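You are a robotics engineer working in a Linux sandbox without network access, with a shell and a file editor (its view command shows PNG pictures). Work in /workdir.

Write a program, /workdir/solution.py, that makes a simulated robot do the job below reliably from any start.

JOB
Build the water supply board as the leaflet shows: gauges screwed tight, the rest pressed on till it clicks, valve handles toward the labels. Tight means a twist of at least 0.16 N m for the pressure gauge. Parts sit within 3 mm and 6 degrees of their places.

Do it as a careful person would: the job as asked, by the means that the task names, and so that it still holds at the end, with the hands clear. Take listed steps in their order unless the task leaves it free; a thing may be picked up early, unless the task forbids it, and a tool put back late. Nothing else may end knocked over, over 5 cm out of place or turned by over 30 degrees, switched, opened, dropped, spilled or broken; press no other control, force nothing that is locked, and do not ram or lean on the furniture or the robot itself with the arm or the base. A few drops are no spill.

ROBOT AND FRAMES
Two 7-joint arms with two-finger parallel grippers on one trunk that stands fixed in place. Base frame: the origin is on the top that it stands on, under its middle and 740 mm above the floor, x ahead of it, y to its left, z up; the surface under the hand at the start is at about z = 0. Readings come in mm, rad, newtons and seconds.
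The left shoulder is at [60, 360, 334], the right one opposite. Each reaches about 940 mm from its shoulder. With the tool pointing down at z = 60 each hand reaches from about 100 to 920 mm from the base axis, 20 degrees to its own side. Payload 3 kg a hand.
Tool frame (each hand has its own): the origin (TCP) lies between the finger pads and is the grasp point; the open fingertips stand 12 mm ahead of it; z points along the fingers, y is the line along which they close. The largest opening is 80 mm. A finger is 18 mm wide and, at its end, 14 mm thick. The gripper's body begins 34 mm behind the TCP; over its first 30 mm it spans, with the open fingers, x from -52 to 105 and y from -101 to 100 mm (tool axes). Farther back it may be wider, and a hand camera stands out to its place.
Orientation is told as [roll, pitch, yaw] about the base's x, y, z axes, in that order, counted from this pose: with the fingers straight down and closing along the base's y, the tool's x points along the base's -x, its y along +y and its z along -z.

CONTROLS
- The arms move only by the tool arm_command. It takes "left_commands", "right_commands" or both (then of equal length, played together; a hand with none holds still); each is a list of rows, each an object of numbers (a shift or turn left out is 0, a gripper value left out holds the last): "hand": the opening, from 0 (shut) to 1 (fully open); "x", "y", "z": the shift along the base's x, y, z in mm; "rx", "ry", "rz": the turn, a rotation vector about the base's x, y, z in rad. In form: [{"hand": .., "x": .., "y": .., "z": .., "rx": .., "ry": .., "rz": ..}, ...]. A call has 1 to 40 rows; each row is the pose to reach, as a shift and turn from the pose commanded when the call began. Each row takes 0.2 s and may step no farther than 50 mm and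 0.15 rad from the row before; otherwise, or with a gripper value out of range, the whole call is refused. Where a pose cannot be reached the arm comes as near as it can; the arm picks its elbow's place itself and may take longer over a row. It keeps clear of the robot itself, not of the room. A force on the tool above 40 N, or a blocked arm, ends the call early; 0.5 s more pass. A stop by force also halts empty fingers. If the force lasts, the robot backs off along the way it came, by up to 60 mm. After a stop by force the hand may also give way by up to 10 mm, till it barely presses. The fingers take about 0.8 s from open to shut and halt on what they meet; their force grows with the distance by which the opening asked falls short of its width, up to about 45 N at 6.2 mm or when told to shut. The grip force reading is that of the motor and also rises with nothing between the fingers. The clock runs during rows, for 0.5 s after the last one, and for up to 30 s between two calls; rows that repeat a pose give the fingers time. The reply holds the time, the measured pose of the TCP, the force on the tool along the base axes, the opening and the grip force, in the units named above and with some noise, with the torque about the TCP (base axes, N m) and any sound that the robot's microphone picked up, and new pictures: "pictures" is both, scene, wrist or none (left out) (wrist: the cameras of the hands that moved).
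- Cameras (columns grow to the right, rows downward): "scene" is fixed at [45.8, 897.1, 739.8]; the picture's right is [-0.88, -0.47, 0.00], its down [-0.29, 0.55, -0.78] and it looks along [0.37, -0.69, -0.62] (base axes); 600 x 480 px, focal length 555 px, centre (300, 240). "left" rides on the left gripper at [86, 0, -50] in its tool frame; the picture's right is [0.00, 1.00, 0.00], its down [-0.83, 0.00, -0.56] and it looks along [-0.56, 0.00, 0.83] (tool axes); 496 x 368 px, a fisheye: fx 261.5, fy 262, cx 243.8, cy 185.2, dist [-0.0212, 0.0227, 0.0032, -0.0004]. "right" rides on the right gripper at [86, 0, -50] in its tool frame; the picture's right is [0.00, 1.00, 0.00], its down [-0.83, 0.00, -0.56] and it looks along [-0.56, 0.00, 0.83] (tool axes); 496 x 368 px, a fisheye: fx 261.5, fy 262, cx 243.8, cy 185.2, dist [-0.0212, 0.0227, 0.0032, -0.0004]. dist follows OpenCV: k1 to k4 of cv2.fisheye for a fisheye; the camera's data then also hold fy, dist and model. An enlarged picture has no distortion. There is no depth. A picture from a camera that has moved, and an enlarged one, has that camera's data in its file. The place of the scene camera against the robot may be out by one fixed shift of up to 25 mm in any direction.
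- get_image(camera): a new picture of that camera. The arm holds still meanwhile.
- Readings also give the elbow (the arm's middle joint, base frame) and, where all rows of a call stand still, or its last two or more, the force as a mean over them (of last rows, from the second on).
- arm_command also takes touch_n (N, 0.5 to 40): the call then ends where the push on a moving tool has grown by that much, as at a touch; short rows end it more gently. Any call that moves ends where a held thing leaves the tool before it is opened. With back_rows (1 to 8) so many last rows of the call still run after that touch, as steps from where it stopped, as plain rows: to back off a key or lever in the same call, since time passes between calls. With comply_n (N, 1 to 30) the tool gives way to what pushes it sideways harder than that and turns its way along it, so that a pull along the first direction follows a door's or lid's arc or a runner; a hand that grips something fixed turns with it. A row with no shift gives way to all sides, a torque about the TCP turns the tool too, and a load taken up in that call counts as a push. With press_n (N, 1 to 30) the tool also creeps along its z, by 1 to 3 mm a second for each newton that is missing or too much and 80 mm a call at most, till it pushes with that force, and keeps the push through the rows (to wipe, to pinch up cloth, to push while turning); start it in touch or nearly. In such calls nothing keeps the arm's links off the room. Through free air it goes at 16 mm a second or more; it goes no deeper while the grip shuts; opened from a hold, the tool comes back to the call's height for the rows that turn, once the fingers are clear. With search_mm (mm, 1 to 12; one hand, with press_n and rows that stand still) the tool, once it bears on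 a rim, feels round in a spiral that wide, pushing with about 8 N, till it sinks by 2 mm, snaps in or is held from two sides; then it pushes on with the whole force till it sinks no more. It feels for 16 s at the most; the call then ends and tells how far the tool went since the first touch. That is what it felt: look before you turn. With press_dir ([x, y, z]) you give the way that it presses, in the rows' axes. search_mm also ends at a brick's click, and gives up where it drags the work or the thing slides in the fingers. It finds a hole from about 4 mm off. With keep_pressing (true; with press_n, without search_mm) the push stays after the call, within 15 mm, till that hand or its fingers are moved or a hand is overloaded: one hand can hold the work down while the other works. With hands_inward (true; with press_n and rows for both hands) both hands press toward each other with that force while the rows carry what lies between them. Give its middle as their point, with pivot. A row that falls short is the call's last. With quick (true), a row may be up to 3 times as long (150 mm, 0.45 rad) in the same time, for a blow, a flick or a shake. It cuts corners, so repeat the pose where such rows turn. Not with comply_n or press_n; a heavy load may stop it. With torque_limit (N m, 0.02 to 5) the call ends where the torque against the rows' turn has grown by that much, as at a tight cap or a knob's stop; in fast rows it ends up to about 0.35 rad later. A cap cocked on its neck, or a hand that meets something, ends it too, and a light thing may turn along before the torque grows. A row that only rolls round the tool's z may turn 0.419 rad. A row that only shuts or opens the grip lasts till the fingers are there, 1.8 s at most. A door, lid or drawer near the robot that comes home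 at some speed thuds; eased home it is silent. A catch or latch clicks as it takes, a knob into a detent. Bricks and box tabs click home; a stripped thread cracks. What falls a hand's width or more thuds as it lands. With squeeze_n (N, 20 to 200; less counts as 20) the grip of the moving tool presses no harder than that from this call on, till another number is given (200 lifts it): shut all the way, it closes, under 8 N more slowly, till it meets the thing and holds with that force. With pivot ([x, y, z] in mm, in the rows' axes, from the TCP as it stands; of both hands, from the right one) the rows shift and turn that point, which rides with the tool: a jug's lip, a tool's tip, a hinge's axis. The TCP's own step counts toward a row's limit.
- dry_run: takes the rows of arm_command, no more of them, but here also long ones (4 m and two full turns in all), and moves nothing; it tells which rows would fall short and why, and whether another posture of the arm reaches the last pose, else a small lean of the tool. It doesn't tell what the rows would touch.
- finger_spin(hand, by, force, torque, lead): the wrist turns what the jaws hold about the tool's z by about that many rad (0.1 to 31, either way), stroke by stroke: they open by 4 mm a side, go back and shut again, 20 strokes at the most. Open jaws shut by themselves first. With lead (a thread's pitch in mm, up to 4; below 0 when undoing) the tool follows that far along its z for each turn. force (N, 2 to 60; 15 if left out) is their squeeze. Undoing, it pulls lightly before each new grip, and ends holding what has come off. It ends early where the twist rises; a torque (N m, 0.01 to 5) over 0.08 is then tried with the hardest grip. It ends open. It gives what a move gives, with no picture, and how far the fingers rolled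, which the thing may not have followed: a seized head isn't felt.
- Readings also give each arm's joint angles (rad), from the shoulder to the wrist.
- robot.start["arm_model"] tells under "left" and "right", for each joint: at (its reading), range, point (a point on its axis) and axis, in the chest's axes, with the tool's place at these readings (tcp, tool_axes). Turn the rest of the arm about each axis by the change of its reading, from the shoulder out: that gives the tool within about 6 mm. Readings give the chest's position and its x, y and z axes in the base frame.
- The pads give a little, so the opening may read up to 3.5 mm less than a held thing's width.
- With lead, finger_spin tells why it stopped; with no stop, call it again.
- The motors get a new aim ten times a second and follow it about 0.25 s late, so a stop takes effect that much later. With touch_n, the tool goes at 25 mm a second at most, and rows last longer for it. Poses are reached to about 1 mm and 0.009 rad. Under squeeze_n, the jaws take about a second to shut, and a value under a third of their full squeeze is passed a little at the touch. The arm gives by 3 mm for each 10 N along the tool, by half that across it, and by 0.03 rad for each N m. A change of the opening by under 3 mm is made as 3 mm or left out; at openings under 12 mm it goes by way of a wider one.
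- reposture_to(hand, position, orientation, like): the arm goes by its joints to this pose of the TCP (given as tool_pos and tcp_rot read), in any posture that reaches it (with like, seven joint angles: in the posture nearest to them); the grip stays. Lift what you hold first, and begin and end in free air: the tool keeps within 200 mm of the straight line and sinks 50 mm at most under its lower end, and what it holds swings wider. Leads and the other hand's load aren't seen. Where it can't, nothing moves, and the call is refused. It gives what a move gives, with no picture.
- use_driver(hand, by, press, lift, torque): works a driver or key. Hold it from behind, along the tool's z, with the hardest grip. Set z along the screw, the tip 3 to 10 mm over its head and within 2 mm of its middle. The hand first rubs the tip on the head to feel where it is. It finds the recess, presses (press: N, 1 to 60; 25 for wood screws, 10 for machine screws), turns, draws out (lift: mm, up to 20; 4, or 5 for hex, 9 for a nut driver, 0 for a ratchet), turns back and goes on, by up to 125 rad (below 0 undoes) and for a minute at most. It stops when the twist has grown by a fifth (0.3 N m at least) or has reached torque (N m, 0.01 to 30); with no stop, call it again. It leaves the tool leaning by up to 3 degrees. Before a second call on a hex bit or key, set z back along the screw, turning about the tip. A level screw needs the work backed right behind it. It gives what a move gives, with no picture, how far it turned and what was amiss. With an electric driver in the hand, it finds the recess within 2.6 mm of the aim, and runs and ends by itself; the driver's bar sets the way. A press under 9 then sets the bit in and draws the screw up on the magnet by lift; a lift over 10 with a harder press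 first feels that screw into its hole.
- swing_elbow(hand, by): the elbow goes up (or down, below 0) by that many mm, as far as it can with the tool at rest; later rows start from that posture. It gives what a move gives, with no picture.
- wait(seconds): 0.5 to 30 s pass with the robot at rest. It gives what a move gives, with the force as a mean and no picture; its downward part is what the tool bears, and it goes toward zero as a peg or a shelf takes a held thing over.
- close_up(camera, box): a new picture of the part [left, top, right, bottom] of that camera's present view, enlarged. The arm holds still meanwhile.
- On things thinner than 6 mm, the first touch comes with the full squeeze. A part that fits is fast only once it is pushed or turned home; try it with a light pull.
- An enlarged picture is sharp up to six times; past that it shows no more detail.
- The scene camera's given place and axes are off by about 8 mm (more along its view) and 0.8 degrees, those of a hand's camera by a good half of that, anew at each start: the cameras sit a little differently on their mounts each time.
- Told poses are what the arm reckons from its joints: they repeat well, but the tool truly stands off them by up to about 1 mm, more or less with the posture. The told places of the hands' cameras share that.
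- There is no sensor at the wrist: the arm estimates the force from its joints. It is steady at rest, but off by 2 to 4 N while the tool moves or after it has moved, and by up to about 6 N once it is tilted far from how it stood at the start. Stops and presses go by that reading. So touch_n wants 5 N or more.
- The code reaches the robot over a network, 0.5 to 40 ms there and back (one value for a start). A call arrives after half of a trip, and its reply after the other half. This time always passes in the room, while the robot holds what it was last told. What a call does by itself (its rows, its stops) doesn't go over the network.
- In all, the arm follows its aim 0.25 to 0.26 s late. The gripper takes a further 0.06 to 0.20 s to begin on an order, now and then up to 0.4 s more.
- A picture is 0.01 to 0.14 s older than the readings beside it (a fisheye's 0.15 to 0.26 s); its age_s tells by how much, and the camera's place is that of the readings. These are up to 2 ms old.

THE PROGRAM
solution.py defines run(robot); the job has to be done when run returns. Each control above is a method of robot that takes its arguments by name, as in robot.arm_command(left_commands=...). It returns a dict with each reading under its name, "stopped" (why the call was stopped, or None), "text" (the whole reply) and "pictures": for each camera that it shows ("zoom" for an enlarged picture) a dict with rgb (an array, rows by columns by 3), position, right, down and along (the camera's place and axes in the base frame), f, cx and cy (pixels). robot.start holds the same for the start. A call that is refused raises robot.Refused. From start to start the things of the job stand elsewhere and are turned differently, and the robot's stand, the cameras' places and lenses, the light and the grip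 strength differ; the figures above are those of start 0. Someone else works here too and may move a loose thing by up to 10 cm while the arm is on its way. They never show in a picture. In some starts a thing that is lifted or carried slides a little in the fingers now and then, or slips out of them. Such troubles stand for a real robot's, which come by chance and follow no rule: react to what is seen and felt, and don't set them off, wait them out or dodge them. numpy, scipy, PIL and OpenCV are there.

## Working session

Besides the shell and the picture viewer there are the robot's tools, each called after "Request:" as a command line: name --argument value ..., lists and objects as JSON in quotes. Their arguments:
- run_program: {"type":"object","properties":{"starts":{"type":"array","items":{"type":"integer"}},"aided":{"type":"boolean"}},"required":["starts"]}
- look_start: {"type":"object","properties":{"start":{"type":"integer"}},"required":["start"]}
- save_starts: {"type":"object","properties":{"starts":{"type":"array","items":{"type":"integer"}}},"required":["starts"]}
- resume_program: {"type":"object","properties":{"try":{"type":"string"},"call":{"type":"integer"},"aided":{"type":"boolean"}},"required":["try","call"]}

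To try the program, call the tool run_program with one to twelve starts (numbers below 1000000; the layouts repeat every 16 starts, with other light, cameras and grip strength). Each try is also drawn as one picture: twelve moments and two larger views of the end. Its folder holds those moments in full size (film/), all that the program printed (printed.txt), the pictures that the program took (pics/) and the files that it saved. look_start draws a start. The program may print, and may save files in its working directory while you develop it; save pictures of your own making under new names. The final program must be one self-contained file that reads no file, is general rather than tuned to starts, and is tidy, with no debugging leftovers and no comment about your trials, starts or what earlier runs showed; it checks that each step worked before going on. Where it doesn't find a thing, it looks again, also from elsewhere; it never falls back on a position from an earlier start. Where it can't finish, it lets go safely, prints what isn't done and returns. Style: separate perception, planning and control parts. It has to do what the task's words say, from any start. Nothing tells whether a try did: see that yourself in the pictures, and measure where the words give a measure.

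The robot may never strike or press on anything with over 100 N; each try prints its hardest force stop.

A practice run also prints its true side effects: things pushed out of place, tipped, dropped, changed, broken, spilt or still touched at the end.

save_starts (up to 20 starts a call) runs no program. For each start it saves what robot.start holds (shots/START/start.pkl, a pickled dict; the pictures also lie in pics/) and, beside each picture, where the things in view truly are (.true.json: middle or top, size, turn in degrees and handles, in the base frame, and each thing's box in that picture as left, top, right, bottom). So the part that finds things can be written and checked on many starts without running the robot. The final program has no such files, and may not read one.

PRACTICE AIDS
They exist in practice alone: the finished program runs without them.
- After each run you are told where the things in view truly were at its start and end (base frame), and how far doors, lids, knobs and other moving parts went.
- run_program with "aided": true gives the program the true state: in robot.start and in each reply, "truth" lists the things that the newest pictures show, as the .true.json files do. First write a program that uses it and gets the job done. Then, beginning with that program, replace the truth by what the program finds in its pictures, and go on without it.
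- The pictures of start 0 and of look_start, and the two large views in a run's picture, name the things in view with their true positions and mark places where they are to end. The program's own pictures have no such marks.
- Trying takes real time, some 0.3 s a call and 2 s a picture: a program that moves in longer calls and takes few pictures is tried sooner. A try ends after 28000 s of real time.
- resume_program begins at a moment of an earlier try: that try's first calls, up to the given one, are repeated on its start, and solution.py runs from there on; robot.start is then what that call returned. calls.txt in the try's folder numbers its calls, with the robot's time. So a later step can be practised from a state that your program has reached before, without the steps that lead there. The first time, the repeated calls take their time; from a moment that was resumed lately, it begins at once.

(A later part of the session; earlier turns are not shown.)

```bash
cd /workdir && wc -l src/*.py && cat src/40_planning.py
```

```text
    14 src/00_head.py
   178 src/10_geometry.py
   225 src/20_models.py
    87 src/25_kinematics.py
   258 src/30_vision.py
   309 src/35_perception.py
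   533 src/40_planning.py
   243 src/50_control.py
   529 src/60_job.py
  2376 total


# ======================================================================================================
# Planning
# ======================================================================================================

class Bench:
    """What is known of the workplace."""

    def __init__(self, board):
        self.board = board
        self.pegboard = NOTHING
        self.loose = []
        self.fitted = {}

    def seat(self, place):
        return self.board @ shift(ROW_X[place.row], 0, CLIP_FLOOR) @ place.seat

    def missing(self, kind):
        """How many parts of a kind are still needed and not yet found."""
        needed = sum(place.kind is kind and place not in self.fitted for place in PLACES)
        return max(0, needed - sum(part.kind is kind for part in self.loose))

    def furniture(self):
        return (LEAFLET + NEXT_BENCH).moved(self.board)

    def things(self, but=()):
        """All that lies on the bench."""
        parts = [part for part in [*self.fitted.values(), *self.loose] if part not in but]
        return sum((part.body for part in parts), (BOARD_BASE + BOARD_LABELS).moved(self.board) + self.pegboard)

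    def obstacles(self, but=()):
        return self.things(but) + self.furniture() + BENCH_TOP.moved(self.board)

    def lane(self):
        """Where things are carried: so that one that slips doesn't fall far, nor off the bench."""
        return Body([block('', *zip(BENCH_LOW + 50, BENCH_HIGH - 50), (0, 300))]).moved(self.board)

    def finished(self):
        """The parts as they will stand on the finished board."""
        return sum((place.kind.body.moved(self.seat(place)) for place in PLACES), NOTHING)

    def grid(self, pitch, border):
        """Points spread over the bench top."""
        xs, ys = (np.linspace(low + border, high - border, int(round((high - low - 2 * border) / pitch)) + 1)
                  for low, high in zip(BENCH_LOW, BENCH_HIGH))
        return carry(self.board, np.array([(x, y, 0) for y in ys for x in xs]))


JOINT_WEIGHT = np.array([1.2, 1.2, 0.8, 0.8, 0.5, 0.5, 0.3])
HOME = np.array([0.0, -0.45, 0.0, 2.2, 0.0, 1.35, 0.0])
PARKED = np.array([0.45, -0.3, -1.3, 1.9, 0.0, 1.44, 0.0])
ROOM_LOW, ROOM_HIGH = np.array([-330, -880, 0]), np.array([950, 880, 1150])
MARGIN = 12


def joint_distance(a, b):
    return np.linalg.norm((a - b) * JOINT_WEIGHT, axis=-1)


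def strain(joints):
    """How awkward a posture is: joints near their ends, or the elbow and the forearm twisted."""
    return (0.15 / (to_end(joints) + 0.02)).sum(-1) + 0.25 * joints[..., 2] ** 2 + 0.1 * joints[..., 4] ** 2


@dataclass
class Way:
    """Poses for the tool to go straight through, and the posture in which the arm starts on them."""
    poses: list
    posture: np.ndarray
    cost: float


class Space:
    """The room of one arm while the other rests.

    In transit all of the arm stays above the floor height, and its load within the lane.
    """

    def __init__(self, hand, obstacles, other_joints=PARKED, lane=NOTHING, floor=68):
        self.hand, self.lane, self.floor = hand, lane, floor
        solids = (obstacles + MAST + FEET[OTHER[hand]]).solids
        self.tall = Body(s for s in solids if s.corners[:, 2].max() > floor)
        self.low = Body(s for s in solids if floor / 2 < s.corners[:, 2].max() <= floor)
        self.other = ball_centres(OTHER[hand], other_joints)
        self.load = np.zeros((0, 3))

    def beside(self, other_joints):
        space = copy.copy(self)
        space.other = ball_centres(OTHER[self.hand], other_joints)
        return space

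    def carrying(self, kind, grasp):
        space = copy.copy(self)
        space.load = carry(inverse(grasp.local), kind.samples)
        return space

    def room(self, joints, in_transit=True):
        """For each posture, the least distance from the arm to anything; at work, the hand doesn't count."""
        centres = np.concatenate([ball_centres(self.hand, joints), carry(tool_pose(self.hand, joints), self.load)], 1)
        radii, links = np.r_[BALL_RADII, [10] * len(self.load)], np.r_[BALL_LINKS, [8] * len(self.load)]
        chosen = links < (9 if in_transit else 8)
        centres, radii, links = centres[:, chosen], radii[chosen], links[chosen]
        gaps = np.minimum((centres - ROOM_LOW).min(-1), (ROOM_HIGH - centres).min(-1))
        floor = self.floor - MARGIN if in_transit else self.floor / 2 - MARGIN
        gaps[:, links > 2] = np.minimum(gaps, centres[..., 2] - floor)[:, links > 2]
        for mine, body in ((links > 0, self.tall), (links > 4, FEET[self.hand]),
                           (links == 8, COLUMNS) if in_transit else (links > 2, self.low)):
            gaps[:, mine] = np.minimum(gaps[:, mine], body.distance(centres[:, mine], 120))
        for mine, theirs, their_radii in ((links >= 7, centres[:, links <= 3], radii[links <= 3]),
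                                          (links > 2, self.other[None], BALL_RADII)):
            apart = np.linalg.norm(centres[:, mine, None] - theirs[:, None], axis=-1) - their_radii
            gaps[:, mine] = np.minimum(gaps[:, mine], apart.min(-1))
        return (gaps - radii).min(1)

    def stray(self, joints):
        """For each posture, how far the load is outside its lane."""
        if not len(self.load):
            return np.zeros(len(joints))
        return self.lane.distance(carry(tool_pose(self.hand, joints), self.load.mean(0)), 500).clip(0, None)

    def reach(self, poses, near, from_transit=True):
        """The best way for the tool to go straight through the poses, or None."""
        options = postures(self.hand, poses[0])
        if len(options):
            options = options[self.room(options, from_transit) > MARGIN]
        if not len(options):
            return None
        latest, cost = options, strain(options)
        for T in poses[1:]:
            further = postures(self.hand, T, 144)
            if not len(further):
                return None
            steps = joint_distance(latest[:, None], further)
            latest = further[steps.argmin(1)]
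            blocked = (steps.min(1) > 0.8) | (self.room(latest, in_transit=False) < MARGIN)
            cost = cost + strain(latest) / len(poses) + 100 * blocked
        cost = np.where(cost < 10, cost + joint_distance(options, near), np.inf)
        return Way(poses, options[cost.argmin()], cost.min()) if cost.min() < np.inf else None

    def route(self, start, goal, chance, direct=True):
        """Postures to pass through, the goal last, or None."""
        ends = np.array([start, goal])
        tight, leeway = self.room(ends) - 2, self.stray(ends).max() + 15

        def free(a, b):
            steps = np.linspace(a, b, int(joint_distance(a, b) / 0.03) + 3)
            margin = (tight + 40 * joint_distance(steps[:, None], ends)).min(1).clip(None, MARGIN)
            return (self.room(steps) > margin).all() and self.stray(steps).max() < leeway

        if direct and free(start, goal):
            return [goal]
        for scatter in (0.15, 0.3, 0.45, 0.6):
            along, homeward = chance.uniform(-0.3, 1.3, (250, 1)).clip(0, 1), chance.uniform(0, 1, (250, 1))
            vias = start + along * (goal - start)
            vias += homeward * (HOME - vias) * (0.5, 1, 1, 1, 1, 1, 0) + chance.normal(0, scatter, vias.shape)
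            vias = vias.clip(JOINT_LOW + 0.15, JOINT_HIGH - 0.15)
            nodes = np.concatenate([ends, vias[(self.room(vias) > 3 * MARGIN) & (self.stray(vias) < leeway)][:45]])
            way = shortest_way(nodes, free)
            if way:
                return way
            leeway += 60
        return None


def shortest_way(nodes, free):
    """The nodes that lead from the first to the second, in steps that are free; or None."""
    lengths = joint_distance(nodes[:, None], nodes) + 0.2
    lengths[0, 1] = lengths[1, 0] = 0
    checked = set()
    for _ in range(150):
        before = dijkstra(lengths, indices=0, return_predecessors=True)[1]
        if before[1] < 0:
            break
        way = [1]
        while way[0]:
            way.insert(0, before[way[0]])
        for a, b in zip(way, way[1:]):
            if (a, b) not in checked and not free(nodes[a], nodes[b]):
                lengths[a, b] = lengths[b, a] = 0
                break
            checked.add((a, b))
        else:
            return list(nodes[way[1:]])
    return None


def plan_look(space, near, points, distance, blockers, earlier=(), azimuths=range(0, 360, 30), elevations=(56, 72)):
    """A posture from which the hand's camera sees the points, from another side than the earlier eyes did."""
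    target, options = points.mean(0), []
    for azimuth, elevation in itertools.product(azimuths, elevations):
        level = carry(turn(UP, azimuth * DEG), EX)
        outward = level * np.cos(elevation * DEG) + UP * np.sin(elevation * DEG)
        eye = target + distance * outward
        if eye[0] < 70:
            continue
        apart = min([angle_between(outward, other - target) for other in earlier], default=np.pi)
        fault = 12 * blockers.blocks(eye, points).mean() + 8 * ramp(apart, 55 * DEG, 10 * DEG)
        for roll in (0, 50, -50):
            camera = pose(eye, axes_from(-outward, np.cross(level, UP))) @ turn(UP, roll * DEG)
            options.append((fault + abs(roll) / 100, camera @ inverse(CAMERA_MOUNT)))
    best = (np.inf, None)
    for fault, T in sorted(options, key=lambda option: option[0]):
        way = space.reach([T], near) if fault + 1 < best[0] else None
        if way and fault + way.cost < best[0]:
            best = (fault + way.cost, way.posture)
    return best[1]


@dataclass(eq=False)
class Grasp:
    """The tool's pose in a part's frame, the point that the fingers shut on and the width that they find there.

    The fingers come down turned by the skew, and as a rule turn the part straight as they shut.
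    """
    local: np.ndarray
    point: tuple
    width: float
    upright: bool = False
    merit: float = 0.0
    spare: float = 12.0
    skew: float = 0.0

    @property
    def opening(self):
        return self.width + self.spare + 24 * abs(self.skew)

    def tool(self, part):
        T = part.pose @ self.local
        if not self.skew:
            return T
        pivot = carry(part.pose, self.point)
        return pose(pivot) @ turn(UP, self.skew) @ pose(-pivot) @ T


@lru_cache(maxsize=None)
def hand_skin(opening):
    """Points on the fingers, and on the rest of the hand."""
    solids = hand_body(opening).solids
    return Body(solids[:4]).skin(6), Body(solids[4:]).skin(14)


def clearance(poses, points, obstacles, reach):
    """For each pose, the least distance from the points to the obstacles; below zero it is only rough."""
    room = obstacles.distance(carry(poses, points[::11]), reach).min(1)
    room[room > 0] = obstacles.distance(carry(poses[room > 0], points), reach).min(1)
    return room


def hand_room(poses, opening, obstacles):
    """For each tool pose, the least distance to the obstacles from the fingers and from the rest of the hand."""
    rooms = [clearance(poses.reshape(-1, 4, 4), points, obstacles, 15) for points in hand_skin(round(opening))]
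    return np.reshape(rooms, (2, *poses.shape[:-2]))


def upright_grasps(kind):
    """The grasps from above by which a part can be fitted.

    Those are best that show the camera a valve's handle. On a header the hand may lean, to give the arm room.
    """
    point, width = kind.upright
    yaws, leans = (range(-165, 181, 15), [0]) if kind in FITTINGS else ((0, 180), (0, 20, -20))
    return [Grasp(pose(point) @ turn(EY, lean * DEG) @ turn(UP, (yaw + 180) * DEG) @ FINGERS_DOWN, point, width, True,
                  10.0 - abs(lean) / 7 - (0 if kind.is_round else abs(yaw) / 90)) for yaw in yaws for lean in leans]


@lru_cache(maxsize=64)
def side_grasps(kind, up):
    """All other grasps that come down steeply enough on a part, in whose frame the vertical is up."""
    angles = np.arange(0, 360, 7.5) * DEG
    rays = np.stack([np.cos(angles), np.sin(angles), 0 * angles], 1)
    across = [(np.cross(UP, ray), ray * np.sin(lean) + UP * np.cos(lean))
              for ray in rays[::2] for lean in angles[:25:2]]
    along = [(UP, ray) for ray in rays]
    grasps = []
    for holds, ways, base in ((kind.grips, across, 0.0), (kind.pinches, along, -3.0)):
        ways = [(closing, outward) for closing, outward in ways
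                if outward @ up > np.cos(50 * DEG) and abs(closing @ up) < np.sin(33 * DEG)]
        for (rank, (point, width)), (closing, outward), flip, rise in itertools.product(
                enumerate(holds), ways, (1, -1), (3.5, 7, 10)):
            local = pose(point + rise * outward, axes_from(-outward, flip * np.cross(outward, closing)))
            merit = base - 0.25 * rank - 0.035 * rise ** 2 - 3 * angle_between(outward, up) - 4 * abs(closing @ up)
            grasps.append(Grasp(local, point, width, merit=merit))
    return grasps


def cramped_grasps(part, obstacles):
    """Grasps for a lying part in a tight spot, found by varying those that leave the hand the most room."""
    chance, up = np.random.default_rng(0), unit(part.pose[2, :3] * (1, 1, 0))
    low, high = np.array([(-55 * DEG, 55 * DEG), (-28 * DEG, 28 * DEG), (3, 10), (-5, 5)]).T
    holds = [(hold, UP) for hold in part.kind.grips] + [(hold, np.cross(up, UP)) for hold in part.kind.pinches]
    for ((point, width), across), flip in itertools.product(holds, (1, -1)):
        level = pose(point, axes_from(-up, flip * across))
        trials = chance.uniform(low, high, (300, 4))
        for _ in range(5):
            grasps = [Grasp(level @ turn(EY, lean) @ shift(aside, 0, -rise), point, width, skew=skew,
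                            merit=-4 * abs(skew) - 0.2 * rise) for lean, skew, rise, aside in trials]
            fingers, rest = hand_room(np.array([grasp.tool(part) for grasp in grasps]), width + 15, obstacles)
            merits = np.minimum(np.minimum(fingers + 2, rest), 6) + [0.3 * grasp.merit for grasp in grasps]
            best = np.argsort(-merits)[:8]
            if merits[best[0]] < -12:
                break
            scatter = chance.normal(0, 0.07, (8, 15, 4)) * (high - low)
            trials = np.r_[trials[best], (trials[best, None] + scatter).reshape(-1, 4).clip(low, high)]
        yield from (grasps[k] for k in best)


def candidate_grasps(part, obstacles):
    """Batches of grasps for a resting part, the plainest first."""
    plain = [grasp for grasp in upright_grasps(part.kind) if grasp.tool(part)[2, 2] < -np.cos(50 * DEG)]
    plain += side_grasps(part.kind, tuple(part.pose[2, :3].round(2)))
    yield plain
    if part.kind in FITTINGS and abs(part.pose[2, 2]) < 0.5:
        yield [replace(grasp, skew=skew) for grasp in plain for skew in (-18 * DEG, 18 * DEG)]
        yield list(cramped_grasps(part, obstacles))
        yield [replace(grasp, skew=skew) for grasp in plain for skew in (-35 * DEG, 35 * DEG)]


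def above(T, height=45):
    """The pose from which the tool comes down to another: as straight above it as the pads allow."""
    closing = T[:3, 1]
    return pose(height * unit(UP - closing[2] * closing)) @ T


def free_grasps(part, obstacles, grasps, is_wanted):
    """Those of the grasps that are wanted and for which the hand has room, best first."""
    body, found = part.body, []
    for opening in {round(grasp.opening) for grasp in grasps}:
        group = [grasp for grasp in grasps if round(grasp.opening) == opening]
        poses = np.array([grasp.tool(part) for grasp in group])
        rest = clearance(poses, hand_skin(0)[1], obstacles, 13)
        group, poses, rest = list(itertools.compress(group, rest > 2)), poses[rest > 2], rest[rest > 2]
        for spare in (12, 7) if group else ():
            points = hand_skin(round(replace(group[0], spare=spare).opening))[0]
            fingers = clearance(poses, points, obstacles, 4)
            merits = 1.2 * np.minimum(fingers, 3.3) + 0.4 * np.minimum(rest, 12) + 0.25 * spare
            found += [replace(group[k], merit=group[k].merit + merits[k], spare=spare)
                      for k in np.flatnonzero(fingers > 0.8)]
    obstacles = obstacles + body
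    for grasp in filter(is_wanted, sorted(found, key=lambda grasp: -grasp.merit)):
        T = grasp.tool(part)
        if (hand_room(T, grasp.opening + 6 - grasp.spare, body) > (1, 3)).all():
            if hand_room(np.array([above(T, height) for height in (12, 26, 45)]), grasp.opening, obstacles).min() > 0.8:
                yield grasp


def taking_grasps(grasps, held, margin=2.0):
    """Those of the grasps by which the other hand can take over a part so held, best first.

    Fingers that close across the giver's are best: between them the two pairs of pads set the part straight.
    """
    if not grasps:
        return []
    poses = inverse(held.local) @ np.array([grasp.local for grasp in grasps])
    giver = hand_body(held.width) + Body(hand_body(held.width + 12).solids[:4])
    fingers, rest = np.min([hand_room(shift(z=-away) @ poses @ shift(z=-back), opening, giver)
                            for opening, back, away in ((grasps[0].width, 0, 0), (grasps[0].width, 0, -20),
                                                        (grasps[0].opening, 0, 0), (grasps[0].opening, 20, 0))], 0)
    merits = (np.minimum(fingers, 4) + 0.2 * np.minimum(rest, 15) - 5 * np.abs(poses[:, 1, 1])
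              + [grasp.merit for grasp in grasps])
    return [grasps[k] for k in np.argsort(-merits, kind='stable') if fingers[k] > margin and rest[k] > 3 * margin]


ENTRIES = [65 * UP, 40 * UP] + [carry(turn(UP, bearing * DEG), offset) for offset in ((90, 0, 65), (170, 0, 45))
                                for bearing in range(0, 360, 45)] + [15 * UP]


def plan_way_down(space, T, opening, obstacles, near=HOME):
    """A clear way down to a tool pose, from where the arm can swing with the space's load; or None."""
    over = above(T)
    if not space.reach([over, T], near, from_transit=False):
        return None
    for offset in ENTRIES:
        line = np.array([pose(share * offset) @ over for share in np.linspace(1, 0.15, 7)])
        way = space.reach([line[0], over, T], near)
        if way and min(hand_room(line, opening, obstacles).min(), obstacles.distance(carry(line, space.load)).min()) > 3:
            return way
    return None


def plan_seatings(bench, space, grasp, place, near=HOME):
    """Ways to bring a held part down on its place."""
    obstacles = bench.obstacles([bench.fitted.get(place)]) + KEEP_OFF
    space = space.carrying(place.kind, grasp)
    for yaw in range(0, 360, 30) if place.kind.is_round else (0,):
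        T = bench.seat(place) @ turn(UP, yaw * DEG) @ grasp.local
        way = hand_room(T, grasp.opening, obstacles).min() > 1.5 and plan_way_down(space, T, grasp.opening, obstacles, near)
        if way:
            yield way


def seating_grasps(bench, place):
    """For each hand, the upright grasps with which it reaches a place most at ease."""
    grasps, found = upright_grasps(place.kind), {}
    for hand in HANDS:
        space = Space(hand, bench.obstacles())
        costs = np.array([min((way.cost for way in plan_seatings(bench, space, grasp, place)), default=np.inf)
                          for grasp in (grasps[:1] if place.kind.is_round else grasps)])
        found[hand] = list(itertools.compress(grasps, itertools.cycle(costs < costs.min() + 1.6)))
    return found


@dataclass
class Pick:
    hand: str
    part: Part
    grasp: Grasp
    way: Way

    def resembles(self, other):
        move, rotation = difference(self.way.poses[-1], other.way.poses[-1])
        return self.hand == other.hand and np.linalg.norm(move) < 12 and np.linalg.norm(rotation) < 20 * DEG


def plan_picks(part, obstacles, finals=None):
    """Ways to pick up a part, best first.

    With finals, the grasps by which each hand can fit it, only those that are one of them or lead to one.
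    """
    def serves(hand, grasp):
        if finals is None:
            return True
        if grasp.upright:
            return any(np.allclose(grasp.local, final.local) for final in finals[hand])
        alike = (hand, *grasp.local[2].round(1), np.linalg.norm(grasp.local[:2, 3]).round(1))
        if alike not in passable:
            passable[alike] = part.kind in FITTINGS and bool(taking_grasps(finals[OTHER[hand]], grasp))
        return passable[alike]

    spaces = {hand: Space(hand, obstacles) for hand in HANDS if from_arm(hand, part.centre) < 930}
    obstacles, passable = obstacles + KEEP_OFF, {}
    nearby = obstacles.near(part.centre, 330)
    for grasps in candidate_grasps(part, nearby):
        useful = free_grasps(part, nearby, grasps, lambda grasp: any(serves(hand, grasp) for hand in spaces))
        for grasp in itertools.islice(useful, 150):
            ways = {hand: plan_way_down(spaces[hand].carrying(part.kind, grasp), grasp.tool(part), grasp.opening,
                                        obstacles) for hand in spaces if serves(hand, grasp)}
            for hand in sorted(filter(ways.get, ways), key=lambda hand: ways[hand].cost):
                yield Pick(hand, part, grasp, ways[hand])


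def from_arm(hand, points):
    return np.linalg.norm((points - arm_base(hand)[:3, 3])[..., :2], axis=-1)


def nearer_hand(point):
    return 'left' if point[1] > 0 else 'right'


def gets_shut_in(bench, part):
    """Whether a loose fitting would be in the way of the finished board, or out of reach beside it."""
    finished = bench.finished()
    gap = finished.distance(carry(part.pose, part.kind.samples), 200).min()
    if part.kind not in FITTINGS or gap > 150:
        return False
    return gap < 10 or not any(plan_picks(part, bench.obstacles(bench.loose) + finished))


@dataclass
class Meeting:
    giving: Way
    taking: Way
    grasp: Grasp


STAND_OFF = shift(z=-70)


def plan_meetings(bench, giver, held, finals, near):
    """Ways for the hands to meet over the bench, so that the other takes a part upright; best first."""
    taker, obstacles = OTHER[giver], bench.obstacles()
    spots = bench.grid(90, 130)
    over_board = BOARD_BASE.moved(bench.board).distance(spots) < 40
    faults = np.abs(spots - (380, 0, 0)) @ (1 / 250, 1 / 300, 0) + 1.2 * over_board
    faults += 10 * ((bench.furniture() + TRUNK).distance(spots, 150) < 130)
    options = []
    for (rank, grasp), k, yaw, tip, height in itertools.product(
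            enumerate(taking_grasps(finals, held)[:4]), np.argsort(faults)[:8],
            (0, 30, -30, 60, -60), (0, 25, -25), (175, 260)):
        fault = faults[k] + 0.6 * rank + abs(yaw) / 90 + abs(tip) / 60 + height / 120
        options.append((fault, grasp, pose(spots[k] + height * UP) @ turn(UP, yaw * DEG) @ turn(EX, tip * DEG)))
    options.sort(key=lambda option: option[0])
    spaces = {hand: Space(hand, obstacles) for hand in HANDS}
    for batch in range(0, len(options), 60):
        found = []
        for fault, grasp, spot in options[batch:batch + 60]:
            a, b = held.local[:3, 2], grasp.local[:3, 2]
            between = pose(grasp.local[:3, 3], axes_from(a + b + 0.01 * held.local[:3, 0], a - b))
            T = spot @ pose(axes=axes_from(-UP, -SIDE[giver] * EY)) @ inverse(between)
            giving = spaces[giver].reach([T @ held.local, T @ held.local @ STAND_OFF], near)
            taking = giving and spaces[taker].beside(giving.posture).reach(
                [T @ grasp.local @ STAND_OFF, T @ grasp.local], HOME)
            if taking:
                found.append((fault + giving.cost + taking.cost, Meeting(giving, taking, grasp)))
        yield from (meeting for _, meeting in sorted(found, key=lambda entry: entry[0])[:3])


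def resting_attitude(kind, grasp):
    """The orientation in which a part can be put down that leaves the tool the most upright."""
    outward = -grasp.local[:3, 2]
    rests = kind.rests
    if kind.is_round:
        rests = [rest @ turn(UP, heading(rest[2]) - heading(outward)) for rest in rests]
    return max(rests, key=lambda rest: rest[2, :3] @ outward - 0.2 * (0.2 < abs(rest[2, 2]) < 0.9))


def plan_put_downs(bench, space, kind, grasp, start, finals):
    """Ways to lay a held part on a free spot of the bench: those first from where it can go to its place."""
    spots, obstacles, lane = bench.grid(45, 110), bench.obstacles() + KEEP_OFF, bench.lane()
    around = bench.things() + bench.finished() + bench.furniture() + TRUNK
    room = around.distance(spots + 12 * UP, 110)
    cramped = ramp((bench.furniture() + MAST).distance(spots + 12 * UP, 200), 170, 0)
    space, rest = space.carrying(kind, grasp), resting_attitude(kind, grasp) @ pose(-kind.middle)
    rest = shift(z=-carry(rest, kind.body.corners())[:, 2].min()) @ rest
    pickers = [hand for hand in HANDS if finals[hand if rest[2, 2] > 0.7 else OTHER[hand]]] or HANDS
    farthest = np.maximum(from_arm(space.hand, spots), np.min([from_arm(hand, spots) for hand in pickers], 0))
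    awkward = ramp(COLUMNS.distance(spots, 300), 260, 60) + 4 * ramp(farthest, 730, 900)
    spare = []
    for spot in spots[np.argsort(np.linalg.norm(spots - start, axis=1) / 25 + 80 * (cramped + awkward) - room)[:80]]:
        ways = []
        for yaw in range(0, 360, 30):
            T = pose(spot) @ turn(UP, yaw * DEG) @ rest
            tool, samples = T @ grasp.local, carry(T, kind.samples)
            if (around.distance(samples).min() > 15 and lane.distance(samples).max() < 1
                    and hand_room(tool, grasp.opening, obstacles)[1] > 4):
                ways.append(plan_way_down(space, tool, grasp.opening, obstacles))
        for way in sorted(filter(None, ways), key=lambda way: way.cost)[:2]:
            laid = Part(kind, way.poses[-1] @ inverse(grasp.local))
            if len(spare) > 11 or any(plan_picks(laid, bench.obstacles() + bench.finished(), finals)):
                yield way
            else:
                spare.append(way)
    yield from spare
```

```bash
cd /workdir && cat src/00_head.py src/10_geometry.py src/20_models.py src/25_kinematics.py
```

```text
"""Builds the water supply board: headers into their clips, then end stops and gauges, then valves.

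Lengths are in mm, angles in rad and poses are 4 x 4 matrices in the base frame.
The file runs from the general to the particular: geometry, models, perception, planning, control, job.
"""
import copy
import itertools
from dataclasses import dataclass, field, replace
from functools import lru_cache

import cv2
import numpy as np
from scipy.sparse.csgraph import dijkstra
from scipy.spatial.transform import Rotation


# ======================================================================================================
# Geometry
# ======================================================================================================

EX, EY, UP = np.eye(3)
DEG = np.pi / 180


def unit(v):
    v = np.asarray(v, float)
    return v / (np.linalg.norm(v, axis=-1, keepdims=True) + 1e-12)


def pose(position=(0, 0, 0), axes=None):
    T = np.eye(4)
    T[:3, 3] = position
    if axes is not None:
        T[:3, :3] = axes
    return T


def shift(x=0.0, y=0.0, z=0.0):
    return pose((x, y, z))


def turn(axis, angle):
    return pose(axes=Rotation.from_rotvec(np.asarray(axis, float) * angle).as_matrix())


def nudge(six):
    """The pose of a shift and a rotation vector."""
    return pose(six[:3], Rotation.from_rotvec(six[3:6]).as_matrix())


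def axes_from(z, x):
    """Axes with this z, and with x as near as can be to the given one."""
    z = unit(z)
    x = unit(x - z * np.dot(x, z))
    return np.stack([x, np.cross(z, x), z], 1)


def inverse(T):
    return pose(-T[:3, :3].T @ T[:3, 3], T[:3, :3].T)


def carry(T, points):
    """Points moved by a pose, or by each pose of a stack."""
    points = np.asarray(points, float)
    if points.ndim == 1:
        return T[..., :3, :3] @ points + T[..., :3, 3]
    return points @ np.swapaxes(T[..., :3, :3], -1, -2) + T[..., None, :3, 3]


def heading(direction):
    return np.arctan2(direction[1], direction[0])


def angle_between(a, b):
    return np.arccos(np.clip(unit(a) @ unit(b), -1, 1))


def difference(A, B):
    """The shift and the rotation vector, in base axes, that lead from pose A to pose B."""
    return B[:3, 3] - A[:3, 3], Rotation.from_matrix(B[:3, :3] @ A[:3, :3].T).as_rotvec()


def roll_pitch_yaw(T):
    yaw = heading(T[:3, 0])
    R = turn(UP, -yaw) @ T
    return np.array([np.arctan2(-R[1, 2], R[1, 1]), np.arctan2(-R[2, 0], R[0, 0]), yaw])


def ramp(value, low, high):
    return np.clip((value - low) / (high - low), 0, 1)


@dataclass
class Solid:
    """A convex piece: its corners give its outline, a box or a cylinder round it gives its bulk."""
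    colour: str
    corners: np.ndarray
    frame: np.ndarray
    half: np.ndarray
    is_round: bool

    def moved(self, T):
        return Solid(self.colour, carry(T, self.corners), T @ self.frame, self.half, self.is_round)

    def skin(self, spacing):
        """Points spread over the surface of the bulk."""
        ticks = [np.linspace(-h, h, int(np.ceil(2 * h / spacing)) + 1) for h in self.half]
        grid = np.stack(np.meshgrid(*ticks), -1).reshape(-1, 3)
        grid = grid[np.isclose(np.abs(grid), self.half).any(1)]
        if self.is_round:
            grid[:, :2] = unit(grid[:, :2]) * np.abs(grid[:, :2]).max(1, keepdims=True)
        return carry(self.frame, grid)


def block(colour, x, y, z):
    """A box given by its extent along each axis."""
    low, high = np.array([x, y, z], float).T
    return Solid(colour, np.array(list(itertools.product(x, y, z)), float), pose((low + high) / 2),
                 (high - low) / 2, False)


def lathe(colour, *profile, sides=24):
    """A solid of revolution about z, given by (z, radius) pairs."""
    angles = (np.arange(sides) + 0.5) * 2 * np.pi / sides
    corners = np.array([(r * np.cos(a), r * np.sin(a), z) for z, r in profile for a in angles])
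    heights, radii = np.array(profile, float).T
    half = np.array([radii.max(), radii.max(), np.ptp(heights) / 2])
    return Solid(colour, corners, shift(z=heights.min() + half[2]), half, True)


class Body:
    """A union of solids."""

    def __init__(self, solids):
        self.solids = list(solids)
        self.frames = np.array([s.frame for s in self.solids]).reshape(-1, 4, 4)
        self.halves = np.array([s.half for s in self.solids]).reshape(-1, 3)
        self.is_round = np.array([s.is_round for s in self.solids], bool)
        self.centres = self.frames[:, :3, 3]

    def __add__(self, other):
        return Body(self.solids + other.solids)

    def moved(self, T):
        return Body(s.moved(T) for s in self.solids)

    def grown(self, border):
        return Body(replace(s, half=s.half + border) for s in self.solids)

    def near(self, point, reach):
        gaps = np.linalg.norm(self.centres - point, axis=1) - np.linalg.norm(self.halves, axis=1)
        return Body(itertools.compress(self.solids, gaps < reach))

    def corners(self):
        return np.concatenate([s.corners for s in self.solids])

    def skin(self, spacing):
        return np.concatenate([s.skin(spacing) for s in self.solids])

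    def distance(self, points, reach=60.0):
        """The signed distance from each point to the bulk; exact up to reach."""
        flat = np.ascontiguousarray(points.reshape(-1, 3).T, np.float32)
        nearest = np.full(flat.shape[1], reach, np.float32)
        extents = np.einsum('kij,kj->ki', np.abs(self.frames[:, :3, :3]), self.halves) + reach
        low, high = (self.centres - extents).astype(np.float32), (self.centres + extents).astype(np.float32)
        for k in np.flatnonzero(((high > flat.min(1, initial=np.inf)) & (low < flat.max(1, initial=-np.inf))).all(1)):
            close = np.flatnonzero(((flat > low[k, :, None]) & (flat < high[k, :, None])).all(0))
            if len(close):
                axes = self.frames[k, :3, :3].T.astype(np.float32)
                x, y, z = np.abs(axes @ (flat[:, close] - self.centres[k, :, None].astype(np.float32)))
                hx, hy, hz = self.halves[k].astype(np.float32)
                gaps = np.array((np.hypot(x, y) - hx, z - hz) if self.is_round[k] else (x - hx, y - hy, z - hz))
                gap = np.sqrt((np.maximum(gaps, 0) ** 2).sum(0)) + np.minimum(gaps.max(0), 0)
                nearest[close] = np.minimum(nearest[close], gap)
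        return nearest.reshape(points.shape[:-1])

    def blocks(self, eye, points):
        """Whether the box round any solid lies between the eye and each point."""
        flat = points.reshape(-1, 3)
        rays = (flat - eye).astype(np.float32)
        hidden = np.zeros(len(flat), bool)
        for frame, half in zip(self.frames, self.halves):
            start = carry(inverse(frame), eye)
            if (np.abs(start) > half).any():
                steps = frame[:3, :3].T.astype(np.float32) @ rays.T + np.float32(1e-6)
                a, b = (((side * half - start).astype(np.float32)[:, None] / steps) for side in (-1, 1))
                entry, leave = np.minimum(a, b).max(0), np.maximum(a, b).min(0)
                hidden |= (entry < leave) & (entry < 1) & (entry > 0)
        return hidden.reshape(points.shape[:-1])


NOTHING = Body([])


# ======================================================================================================
# Models: the parts, the workplace and the robot
# ======================================================================================================

# A fitting's frame has its origin in the mouth (a gauge's: the end of the thread) and z along its axis.
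# A valve's handle stands out along x. A header's frame has its origin under its middle, z along the
# stubs and y toward the coloured end, like the board's.
STUB_Y = (48, -12, -72, -132)
PORT_Y = 118
STUB_TOP, PORT_TOP = 64, 46
ROW_X = {'red': 56, 'blue': -56}
VALVE_STUBS = {'red': (0, 2), 'blue': (0, 2, 3)}
BOARD_TOP, CLIP_FLOOR = 18, 30
GAUGE_PITCH, GAUGE_TORQUE, GAUGE_TURNS = 1.4, 0.3, 12.0
ALONG_X, ALONG_Y = turn(EY, np.pi / 2), turn(EX, -np.pi / 2)


def bar(colour, start, end):
    """A length of a header's octagonal bar."""
    radius = 14 / np.cos(np.pi / 8)
    return lathe(colour, (start, radius), (end, radius), sides=8).moved(shift(z=14) @ ALONG_Y)


def header_body(colour):
    cuts = (-172, -102, -42, 18, 83, 148)
    solids = [bar('brass', a, b) for a, b in zip(cuts, cuts[1:])] + [bar(colour, 148, 172)]
    solids += [block(colour, (-4, 4), (y - 10, y + 10), (28, 28.2)) for y in (83, 18, -42, -102)]
    solids.append(lathe('brass', (28, 11), (PORT_TOP, 11)).moved(shift(y=PORT_Y)))
    for y in STUB_Y:
        solids.append(lathe('brass', (28, 11.2), (34, 11.2), sides=6).moved(shift(y=y) @ turn(UP, np.pi / 6)))
        solids.append(lathe('copper', (34, 8), (62.5, 8), (STUB_TOP, 6.7)).moved(shift(y=y)))
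    return Body(solids)


SOCKET = [lathe('bore', (-0.1, 8), (0, 8)), lathe('grey', (0, 11.1), (2.4, 11.1)),
          lathe('brass', (2.4, 11.4), (3, 12), (22, 12))]


def valve_body(colour):
    return Body(SOCKET + [lathe('brass', (22, 12), (29, 13.2), (35, 13.5), (41, 13), (46, 11)),
                          lathe('brass', (46, 10.8), (63.4, 10.8)),
                          lathe('brass', (63.4, 5.9), (78, 5.9)),
                          lathe('brass', (13, 4), (21, 4), sides=12).moved(shift(z=35) @ ALONG_X),
                          block(colour, (21.3, 29.3), (-18.3, 18.3), (29.7, 40.5))])


STOP_BODY = Body(SOCKET + [lathe('brass', (22, 12.3), (26, 12.2), (31, 8.3))])
GAUGE_BODY = Body([lathe('brass', (0, 6.4), (13, 6.4)),
                   lathe('brass', (13, 7.6), (21, 7.6)),
                   lathe('black', (21, 23), (22, 24), (43, 24), (44, 23)),
                   lathe('white', (44, 21.8), (44.1, 21.8))])


def all_round(count, *orientations):
    return [turn(UP, yaw) @ R for R in orientations for yaw in np.arange(count) * 2 * np.pi / count]


@dataclass(eq=False)
class Kind:
    """A kind of part.

    colours says how much each colour counts in recognising it, least_score is what a match must reach,
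    rests are the ways it comes to lie and leans the turns that may come on top. The ways to hold it are
    (point, width): upright is that from above by which it is fitted, grips close across its axis and
    pinches along it.
    """
    name: str
    body: Body
    colours: dict
    least_score: float
    rests: list
    leans: list
    upright: tuple
    grips: list
    pinches: list
    is_round: bool = False

    def __post_init__(self):
        corners = self.body.corners()
        self.middle = (corners.min(0) + corners.max(0)) / 2
        self.radius = np.linalg.norm(corners - self.middle, axis=1).max()
        self.height = corners[:, 2].max()
        skin = self.body.skin(12)
        self.samples = skin[np.unique(np.round(skin / 16), axis=0, return_index=True)[1]]


def stretch(width, *heights):
    return [((0, 0, z), width) for z in heights]


STANDING, HEAD_DOWN = np.eye(4), turn(EY, np.pi)
HEADERS = {colour: Kind(f'{colour} header', header_body(colour), {'brass': 1, 'copper': 1, colour: 2}, 400,
                        all_round(72, STANDING), [turn(EY, roll * DEG) for roll in (0, 45, -45, 97, -97)],
                        ((0, STUB_Y[1], 49), 16), [((0, STUB_Y[1], 46), 16)], [])
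           for colour in ROW_X}
VALVES = {colour: Kind(f'{colour} valve', valve_body(colour), {'brass': 1, colour: 3}, 200,
                       all_round(24, *[turn(EY, 94 * DEG) @ turn(UP, side * 104 * DEG) for side in (1, -1)])
                       + all_round(12, STANDING),
                       [turn(EX, end + lean) for end in (0, np.pi) for lean in (0, 0.3, -0.3)],
                       ((0, 0, 58), 24), stretch(24, 14, 10, 6, 55, 59) + stretch(11.6, 76),
                       [((26, y, 35), 12) for y in (-10, 10)])
          for colour in ROW_X}
STOP = Kind('end stop', STOP_BODY, {'brass': 1, 'bore': 1}, 40,
            all_round(12, ALONG_X, turn(EY, 130 * DEG)) + [STANDING, HEAD_DOWN], [],
            ((0, 0, 24), 24), stretch(24, 7, 11, 15), stretch(31, 15.5), is_round=True)
GAUGE = Kind('gauge', GAUGE_BODY, {'black': 1, 'white': 1, 'brass': 2}, 200,
             all_round(12, ALONG_X, turn(EY, 40 * DEG)) + [STANDING, HEAD_DOWN], [],
             ((0, 0, 35), 48), stretch(48, 27, 23, 32), stretch(44, 22), is_round=True)
FITTINGS = (*VALVES.values(), GAUGE, STOP)
KINDS_OF_PART = (*HEADERS.values(), *FITTINGS)


@dataclass(eq=False)
class Part:
    kind: Kind
    pose: np.ndarray
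    certainty: float = 1.0

    @property
    def body(self):
        return self.kind.body.moved(self.pose)

    @property
    def centre(self):
        return carry(self.pose, self.kind.middle)


@dataclass(eq=False)
class Place:
    """Where a part belongs: its row, and its pose and the top of what it goes on, in that row's header."""
    name: str
    kind: Kind
    row: str
    seat: np.ndarray
    rim: float


def stub_place(kind, row, k):
    return Place(f'{kind.name} on stub {k + 1} of the {row} header', kind, row,
                 shift(0, STUB_Y[k], 42.5) @ turn(UP, np.pi), STUB_TOP)


# The leaflet's steps, in its order.
STEPS = ([Place(f'{row} header', HEADERS[row], row, np.eye(4), 20) for row in ROW_X],
         [stub_place(STOP, row, k) for row in ROW_X for k in range(4) if k not in VALVE_STUBS[row]]
         + [Place(f'gauge on the {row} header', GAUGE, row, shift(0, PORT_Y, 37), PORT_TOP) for row in ROW_X],
         [stub_place(VALVES[row], row, k) for row in ROW_X for k in VALVE_STUBS[row]])
PLACES = sum(STEPS, [])
HEADER_PLACES = {place.row: place for place in STEPS[0]}


def label(colour, x, y, length):
    return block(colour, (x - 9, x + 9), (y - length / 2, y + length / 2), (BOARD_TOP + 0.4, BOARD_TOP + 0.5))


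BOARD_LABELS = Body([label(colour if k in VALVE_STUBS[colour] else 'paper', x - 42, y, 46)
                     for colour, x in ROW_X.items() for k, y in enumerate(STUB_Y)]
                    + [label(colour, x - 36, 145, 60) for colour, x in ROW_X.items()])
BOARD_BASE = Body([block('wood', (-115, 115), (-205, 205), (0, BOARD_TOP))]
                  + [block(colour, (x - 20.5, x + 20.5), (y - 8, y + 8), (BOARD_TOP, 50))
                     for colour, x in ROW_X.items() for y in (83, -102)]
                  + [block('grey', (x - 16, x + 16), (y - 4, y + 4), (BOARD_TOP, 48))
                     for x in ROW_X.values() for y in (176.4, -176.4)])
PEGBOARD_TOP = 9
PEGBOARD_PLATE = Body([block('wood', (-133, 133), (-100, 100), (0, PEGBOARD_TOP))])
PEGBOARD = PEGBOARD_PLATE + Body(
    lathe('wood', (PEGBOARD_TOP, radius), (21, radius), sides=12).moved(shift(x, y))
    for x, radius, ys in ((-99, 7, (-66, 0, 66)), (-33, 7, (0, 66)), (33, 7, (-66, 0, 66)), (99, 16, (-66, 66)))
    for y in ys)

# The bench in the board's frame: the leaflet on its plinth, with room for how it may stand on it.
BENCH_LOW, BENCH_HIGH = np.array([-390, -620]), np.array([460, 620])
BENCH_TOP = Body([block('', (-390, 460), (-620, 620), (-40, 0))])
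LEAFLET = Body([block('grey', (208, 415), (-225, 225), (0, 62))]
               + [block('grey', (-10, 110), (-228, 228), (0, 300)).moved(shift(221, 0, 62) @ turn(EY, 27 * DEG))])
NEXT_BENCH = Body([block('grey', (520, 1200), (-1000, 1000), (0, 400))])


FINGERTIP = 12
OPEN_PADS = Body(block('black', (-8.8, 8.8), ys, (-4.6, 10.2)) for ys in ((-49.7, -40.3), (40.3, 49.7)))


def hand_body(opening):
    """The hand in the tool frame, the four solids of its fingers first."""
    solids = []
    for side in (1, -1):
        def across(a, b):
            return sorted((side * (opening / 2 + a), side * (opening / 2 + b)))
        solids += [block('grey', (-9, 9), across(0, 15), (-7, 12)), block('grey', (-11, 11), across(9, 26), (-34, -7))]
    return Body(solids + [block('grey', (-18, 18), (-101, 101), (-50, -34)),
                          block('grey', (-31, 31), (-102, 102), (-110, -50)),
                          block('grey', (-52, -24), (-19, 19), (-78, -38)),
                          block('grey', (66, 105), (-17, 17), (-84, -43)),
                          block('grey', (28, 90), (-17, 17), (-104, -72))])


# Each arm in Craig's convention, its joint ranges, and balls (x, y, z, radius) that cover each link.
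HANDS = ('left', 'right')
SIDE = {'left': 1, 'right': -1}
OTHER = {'left': 'right', 'right': 'left'}
LINK_LENGTH = (0, 0, 0, 82.5, -82.5, 0, 88)
LINK_OFFSET = (334, 0, 316, 0, 384, 0, 0)
LINK_TWIST = np.array([0, -90, 90, 90, -90, 90, 90]) * DEG
JOINT_ZERO = np.array([0, 0, 0, 0, 0, np.pi, 0])
JOINT_LOW = np.array([-2.862, -1.727, -2.862, 0.105, -2.862, -0.575, -3.647])
JOINT_HIGH = np.array([2.862, 1.727, 2.862, 3.036, 2.862, 3.124, 2.076])
JOINT_SLACK = np.array([0.08, 0.08, 0.08, 0.13, 0.08, 0.08, 0.08])
FLANGE_TO_TOOL = shift(z=207.3) @ turn(UP, np.pi)
LINK_BALLS = {
    2: [(0, 0, 65, 65), (0, 0, -65, 65), (0, -90, 0, 65), (0, -160, 0, 62)],
    3: [(0, 0, -80, 62), (30, 0, -30, 62), (82, 50, 0, 62), (82, -50, 0, 62)],
    4: [(-50, 45, 0, 62), (-82, 95, 0, 62)],
    5: [(0, 0, -220, 62), (0, 0, -165, 70), (0, 70, -110, 45), (0, -70, -110, 45), (0, 80, -55, 45),
        (0, -80, -55, 45), (0, 70, 0, 60), (0, -70, 0, 60)],
    6: [(0, 0, 0, 60), (88, 35, 0, 58), (88, -15, 0, 58)],
    7: [(0, 0, 70, 52), (0, 55, 72, 38), (0, -55, 72, 38)],
    8: [(0, y, z, radius) for y in (-80, -40, 0, 40, 80) for z, radius in ((-82, 42), (-52, 30))]
       + [(-38, 0, -58, 28), (86, 0, -62, 30), (55, 0, -88, 28)]
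       + [(0, y, -6, 24) for y in (-48, -16, 16, 48)]}
MAST = Body([block('grey', (-110, 48), (-32, 32), (0, 1000)), lathe('grey', (0, 50), (40, 50))])
ARM_FOOT = Body([lathe('grey', (0, 74), (70, 74)), lathe('grey', (70, 64), (280, 64)),
                 lathe('grey', (200, 80), (395, 80)), block('grey', (-160, 20), (-95, 95), (0, 25)),
                 block('grey', (-160, 0), (-75, 75), (25, 130))])


# ======================================================================================================
# Kinematics
# ======================================================================================================

def link(joint, angle):
    """The pose of a link in the one before it, for each angle."""
    angle = np.asarray(angle, float)
    c, s, zero = np.cos(angle), np.sin(angle), np.zeros(angle.shape)
    ct, st, offset = np.cos(LINK_TWIST[joint]), np.sin(LINK_TWIST[joint]), LINK_OFFSET[joint]
    entries = [c, -s, zero, zero + LINK_LENGTH[joint], s * ct, c * ct, zero - st, zero - st * offset,
               s * st, c * st, zero + ct, zero + ct * offset, zero, zero, zero, zero + 1]
    return np.stack(entries, -1).reshape(angle.shape + (4, 4))


def joint_signs(hand):
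    return np.where(np.arange(7) % 2, (1, 1, 1, -1, 1, -1, 1), -SIDE[hand])


def arm_base(hand):
    return shift(60, 360 * SIDE[hand])


def link_poses(hand, joints):
    """The poses of the base, the seven links and the tool."""
    angles = joints * joint_signs(hand) + JOINT_ZERO
    poses = [arm_base(hand)]
    for joint in range(7):
        poses.append(poses[-1] @ link(joint, angles[..., joint]))
    return poses + [poses[-1] @ FLANGE_TO_TOOL]


def tool_pose(hand, joints):
    return link_poses(hand, joints)[-1]


def to_end(joints):
    return np.minimum(joints - JOINT_LOW, JOINT_HIGH - joints)


def postures(hand, T, count=48):
    """Joint angles that bring the tool to a pose, in closed form for a spread of last-joint angles."""
    last = np.linspace(JOINT_LOW[6], JOINT_HIGH[6], count + 2)[1:-1] * -SIDE[hand]
    wrist = inverse(arm_base(hand)) @ T @ inverse(FLANGE_TO_TOOL) @ np.linalg.inv(link(6, last))
    shoulder = np.einsum('nji,nj->ni', wrist[:, :3, :3], LINK_OFFSET[0] * UP - wrist[:, :3, 3])
    upper, lower, crank = LINK_OFFSET[2], LINK_OFFSET[4], LINK_LENGTH[3]
    a, b = np.hypot(upper, crank), np.hypot(lower, crank)
    found = []
    with np.errstate(invalid='ignore'):
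        elbow = (np.arccos((a * a + b * b - (shoulder ** 2).sum(1)) / (2 * a * b))
                 + np.arctan2(upper, crank) + np.arctan2(lower, crank) - 2 * np.pi)
        seen = carry(np.linalg.inv(link(3, np.nan_to_num(elbow)) @ link(4, 0.0)), -upper * UP)
        rise = np.arcsin(seen[:, 2] / np.hypot(shoulder[:, 0], shoulder[:, 1]))
    for sixth in np.array([rise, np.pi - rise]) - heading(shoulder.T):
        fifth = heading(seen.T) - heading(np.einsum('nij,nj->in', link(5, sixth)[:, :3, :3], shoulder))
        R = wrist[:, :3, :3] @ (link(3, elbow) @ link(4, fifth) @ link(5, sixth))[:, :3, :3].transpose(0, 2, 1)
        for k in (1, -1):
            found.append(np.stack([np.arctan2(k * R[:, 1, 2], k * R[:, 0, 2]), k * np.arccos(R[:, 2, 2].clip(-1, 1)),
                                   np.arctan2(k * R[:, 2, 1], -k * R[:, 2, 0]), elbow, fifth, sixth, last], 1))
    joints = ((np.concatenate(found) - JOINT_ZERO) * joint_signs(hand) - JOINT_LOW) % (2 * np.pi) + JOINT_LOW
    return joints[(to_end(joints) > JOINT_SLACK).all(1)]


BALL_RADII = np.array([ball[3] for balls in LINK_BALLS.values() for ball in balls], float)
BALL_LINKS = np.array([index for index, balls in LINK_BALLS.items() for _ in balls])


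def ball_centres(hand, joints):
    poses = link_poses(hand, joints)
    return np.concatenate([carry(poses[index], np.array(balls)[:, :3]) for index, balls in LINK_BALLS.items()], -2)


def arm_body(hand, joints):
    """The links of an arm, without the hand."""
    balls = zip(ball_centres(hand, joints)[BALL_LINKS < 8], BALL_RADII)
    return Body(lathe('grey', (-r, 0.45 * r), (-0.4 * r, r), (0.4 * r, r), (r, 0.45 * r), sides=8).moved(pose(centre))
                for centre, r in balls)


FINGERS_DOWN = turn(EY, np.pi)
CAMERA_MOUNT = pose((86, 0, -50), axes_from((-0.562, 0, 0.827), EY))
FEET = {hand: ARM_FOOT.moved(arm_base(hand)) for hand in HANDS}
TRUNK = MAST + FEET['left'] + FEET['right']
# The robot won't take a hand close to the columns of its arms.
COLUMNS = Body(s for foot in FEET.values() for s in foot.solids if s.is_round).grown(27)
KEEP_OFF = TRUNK + COLUMNS
```

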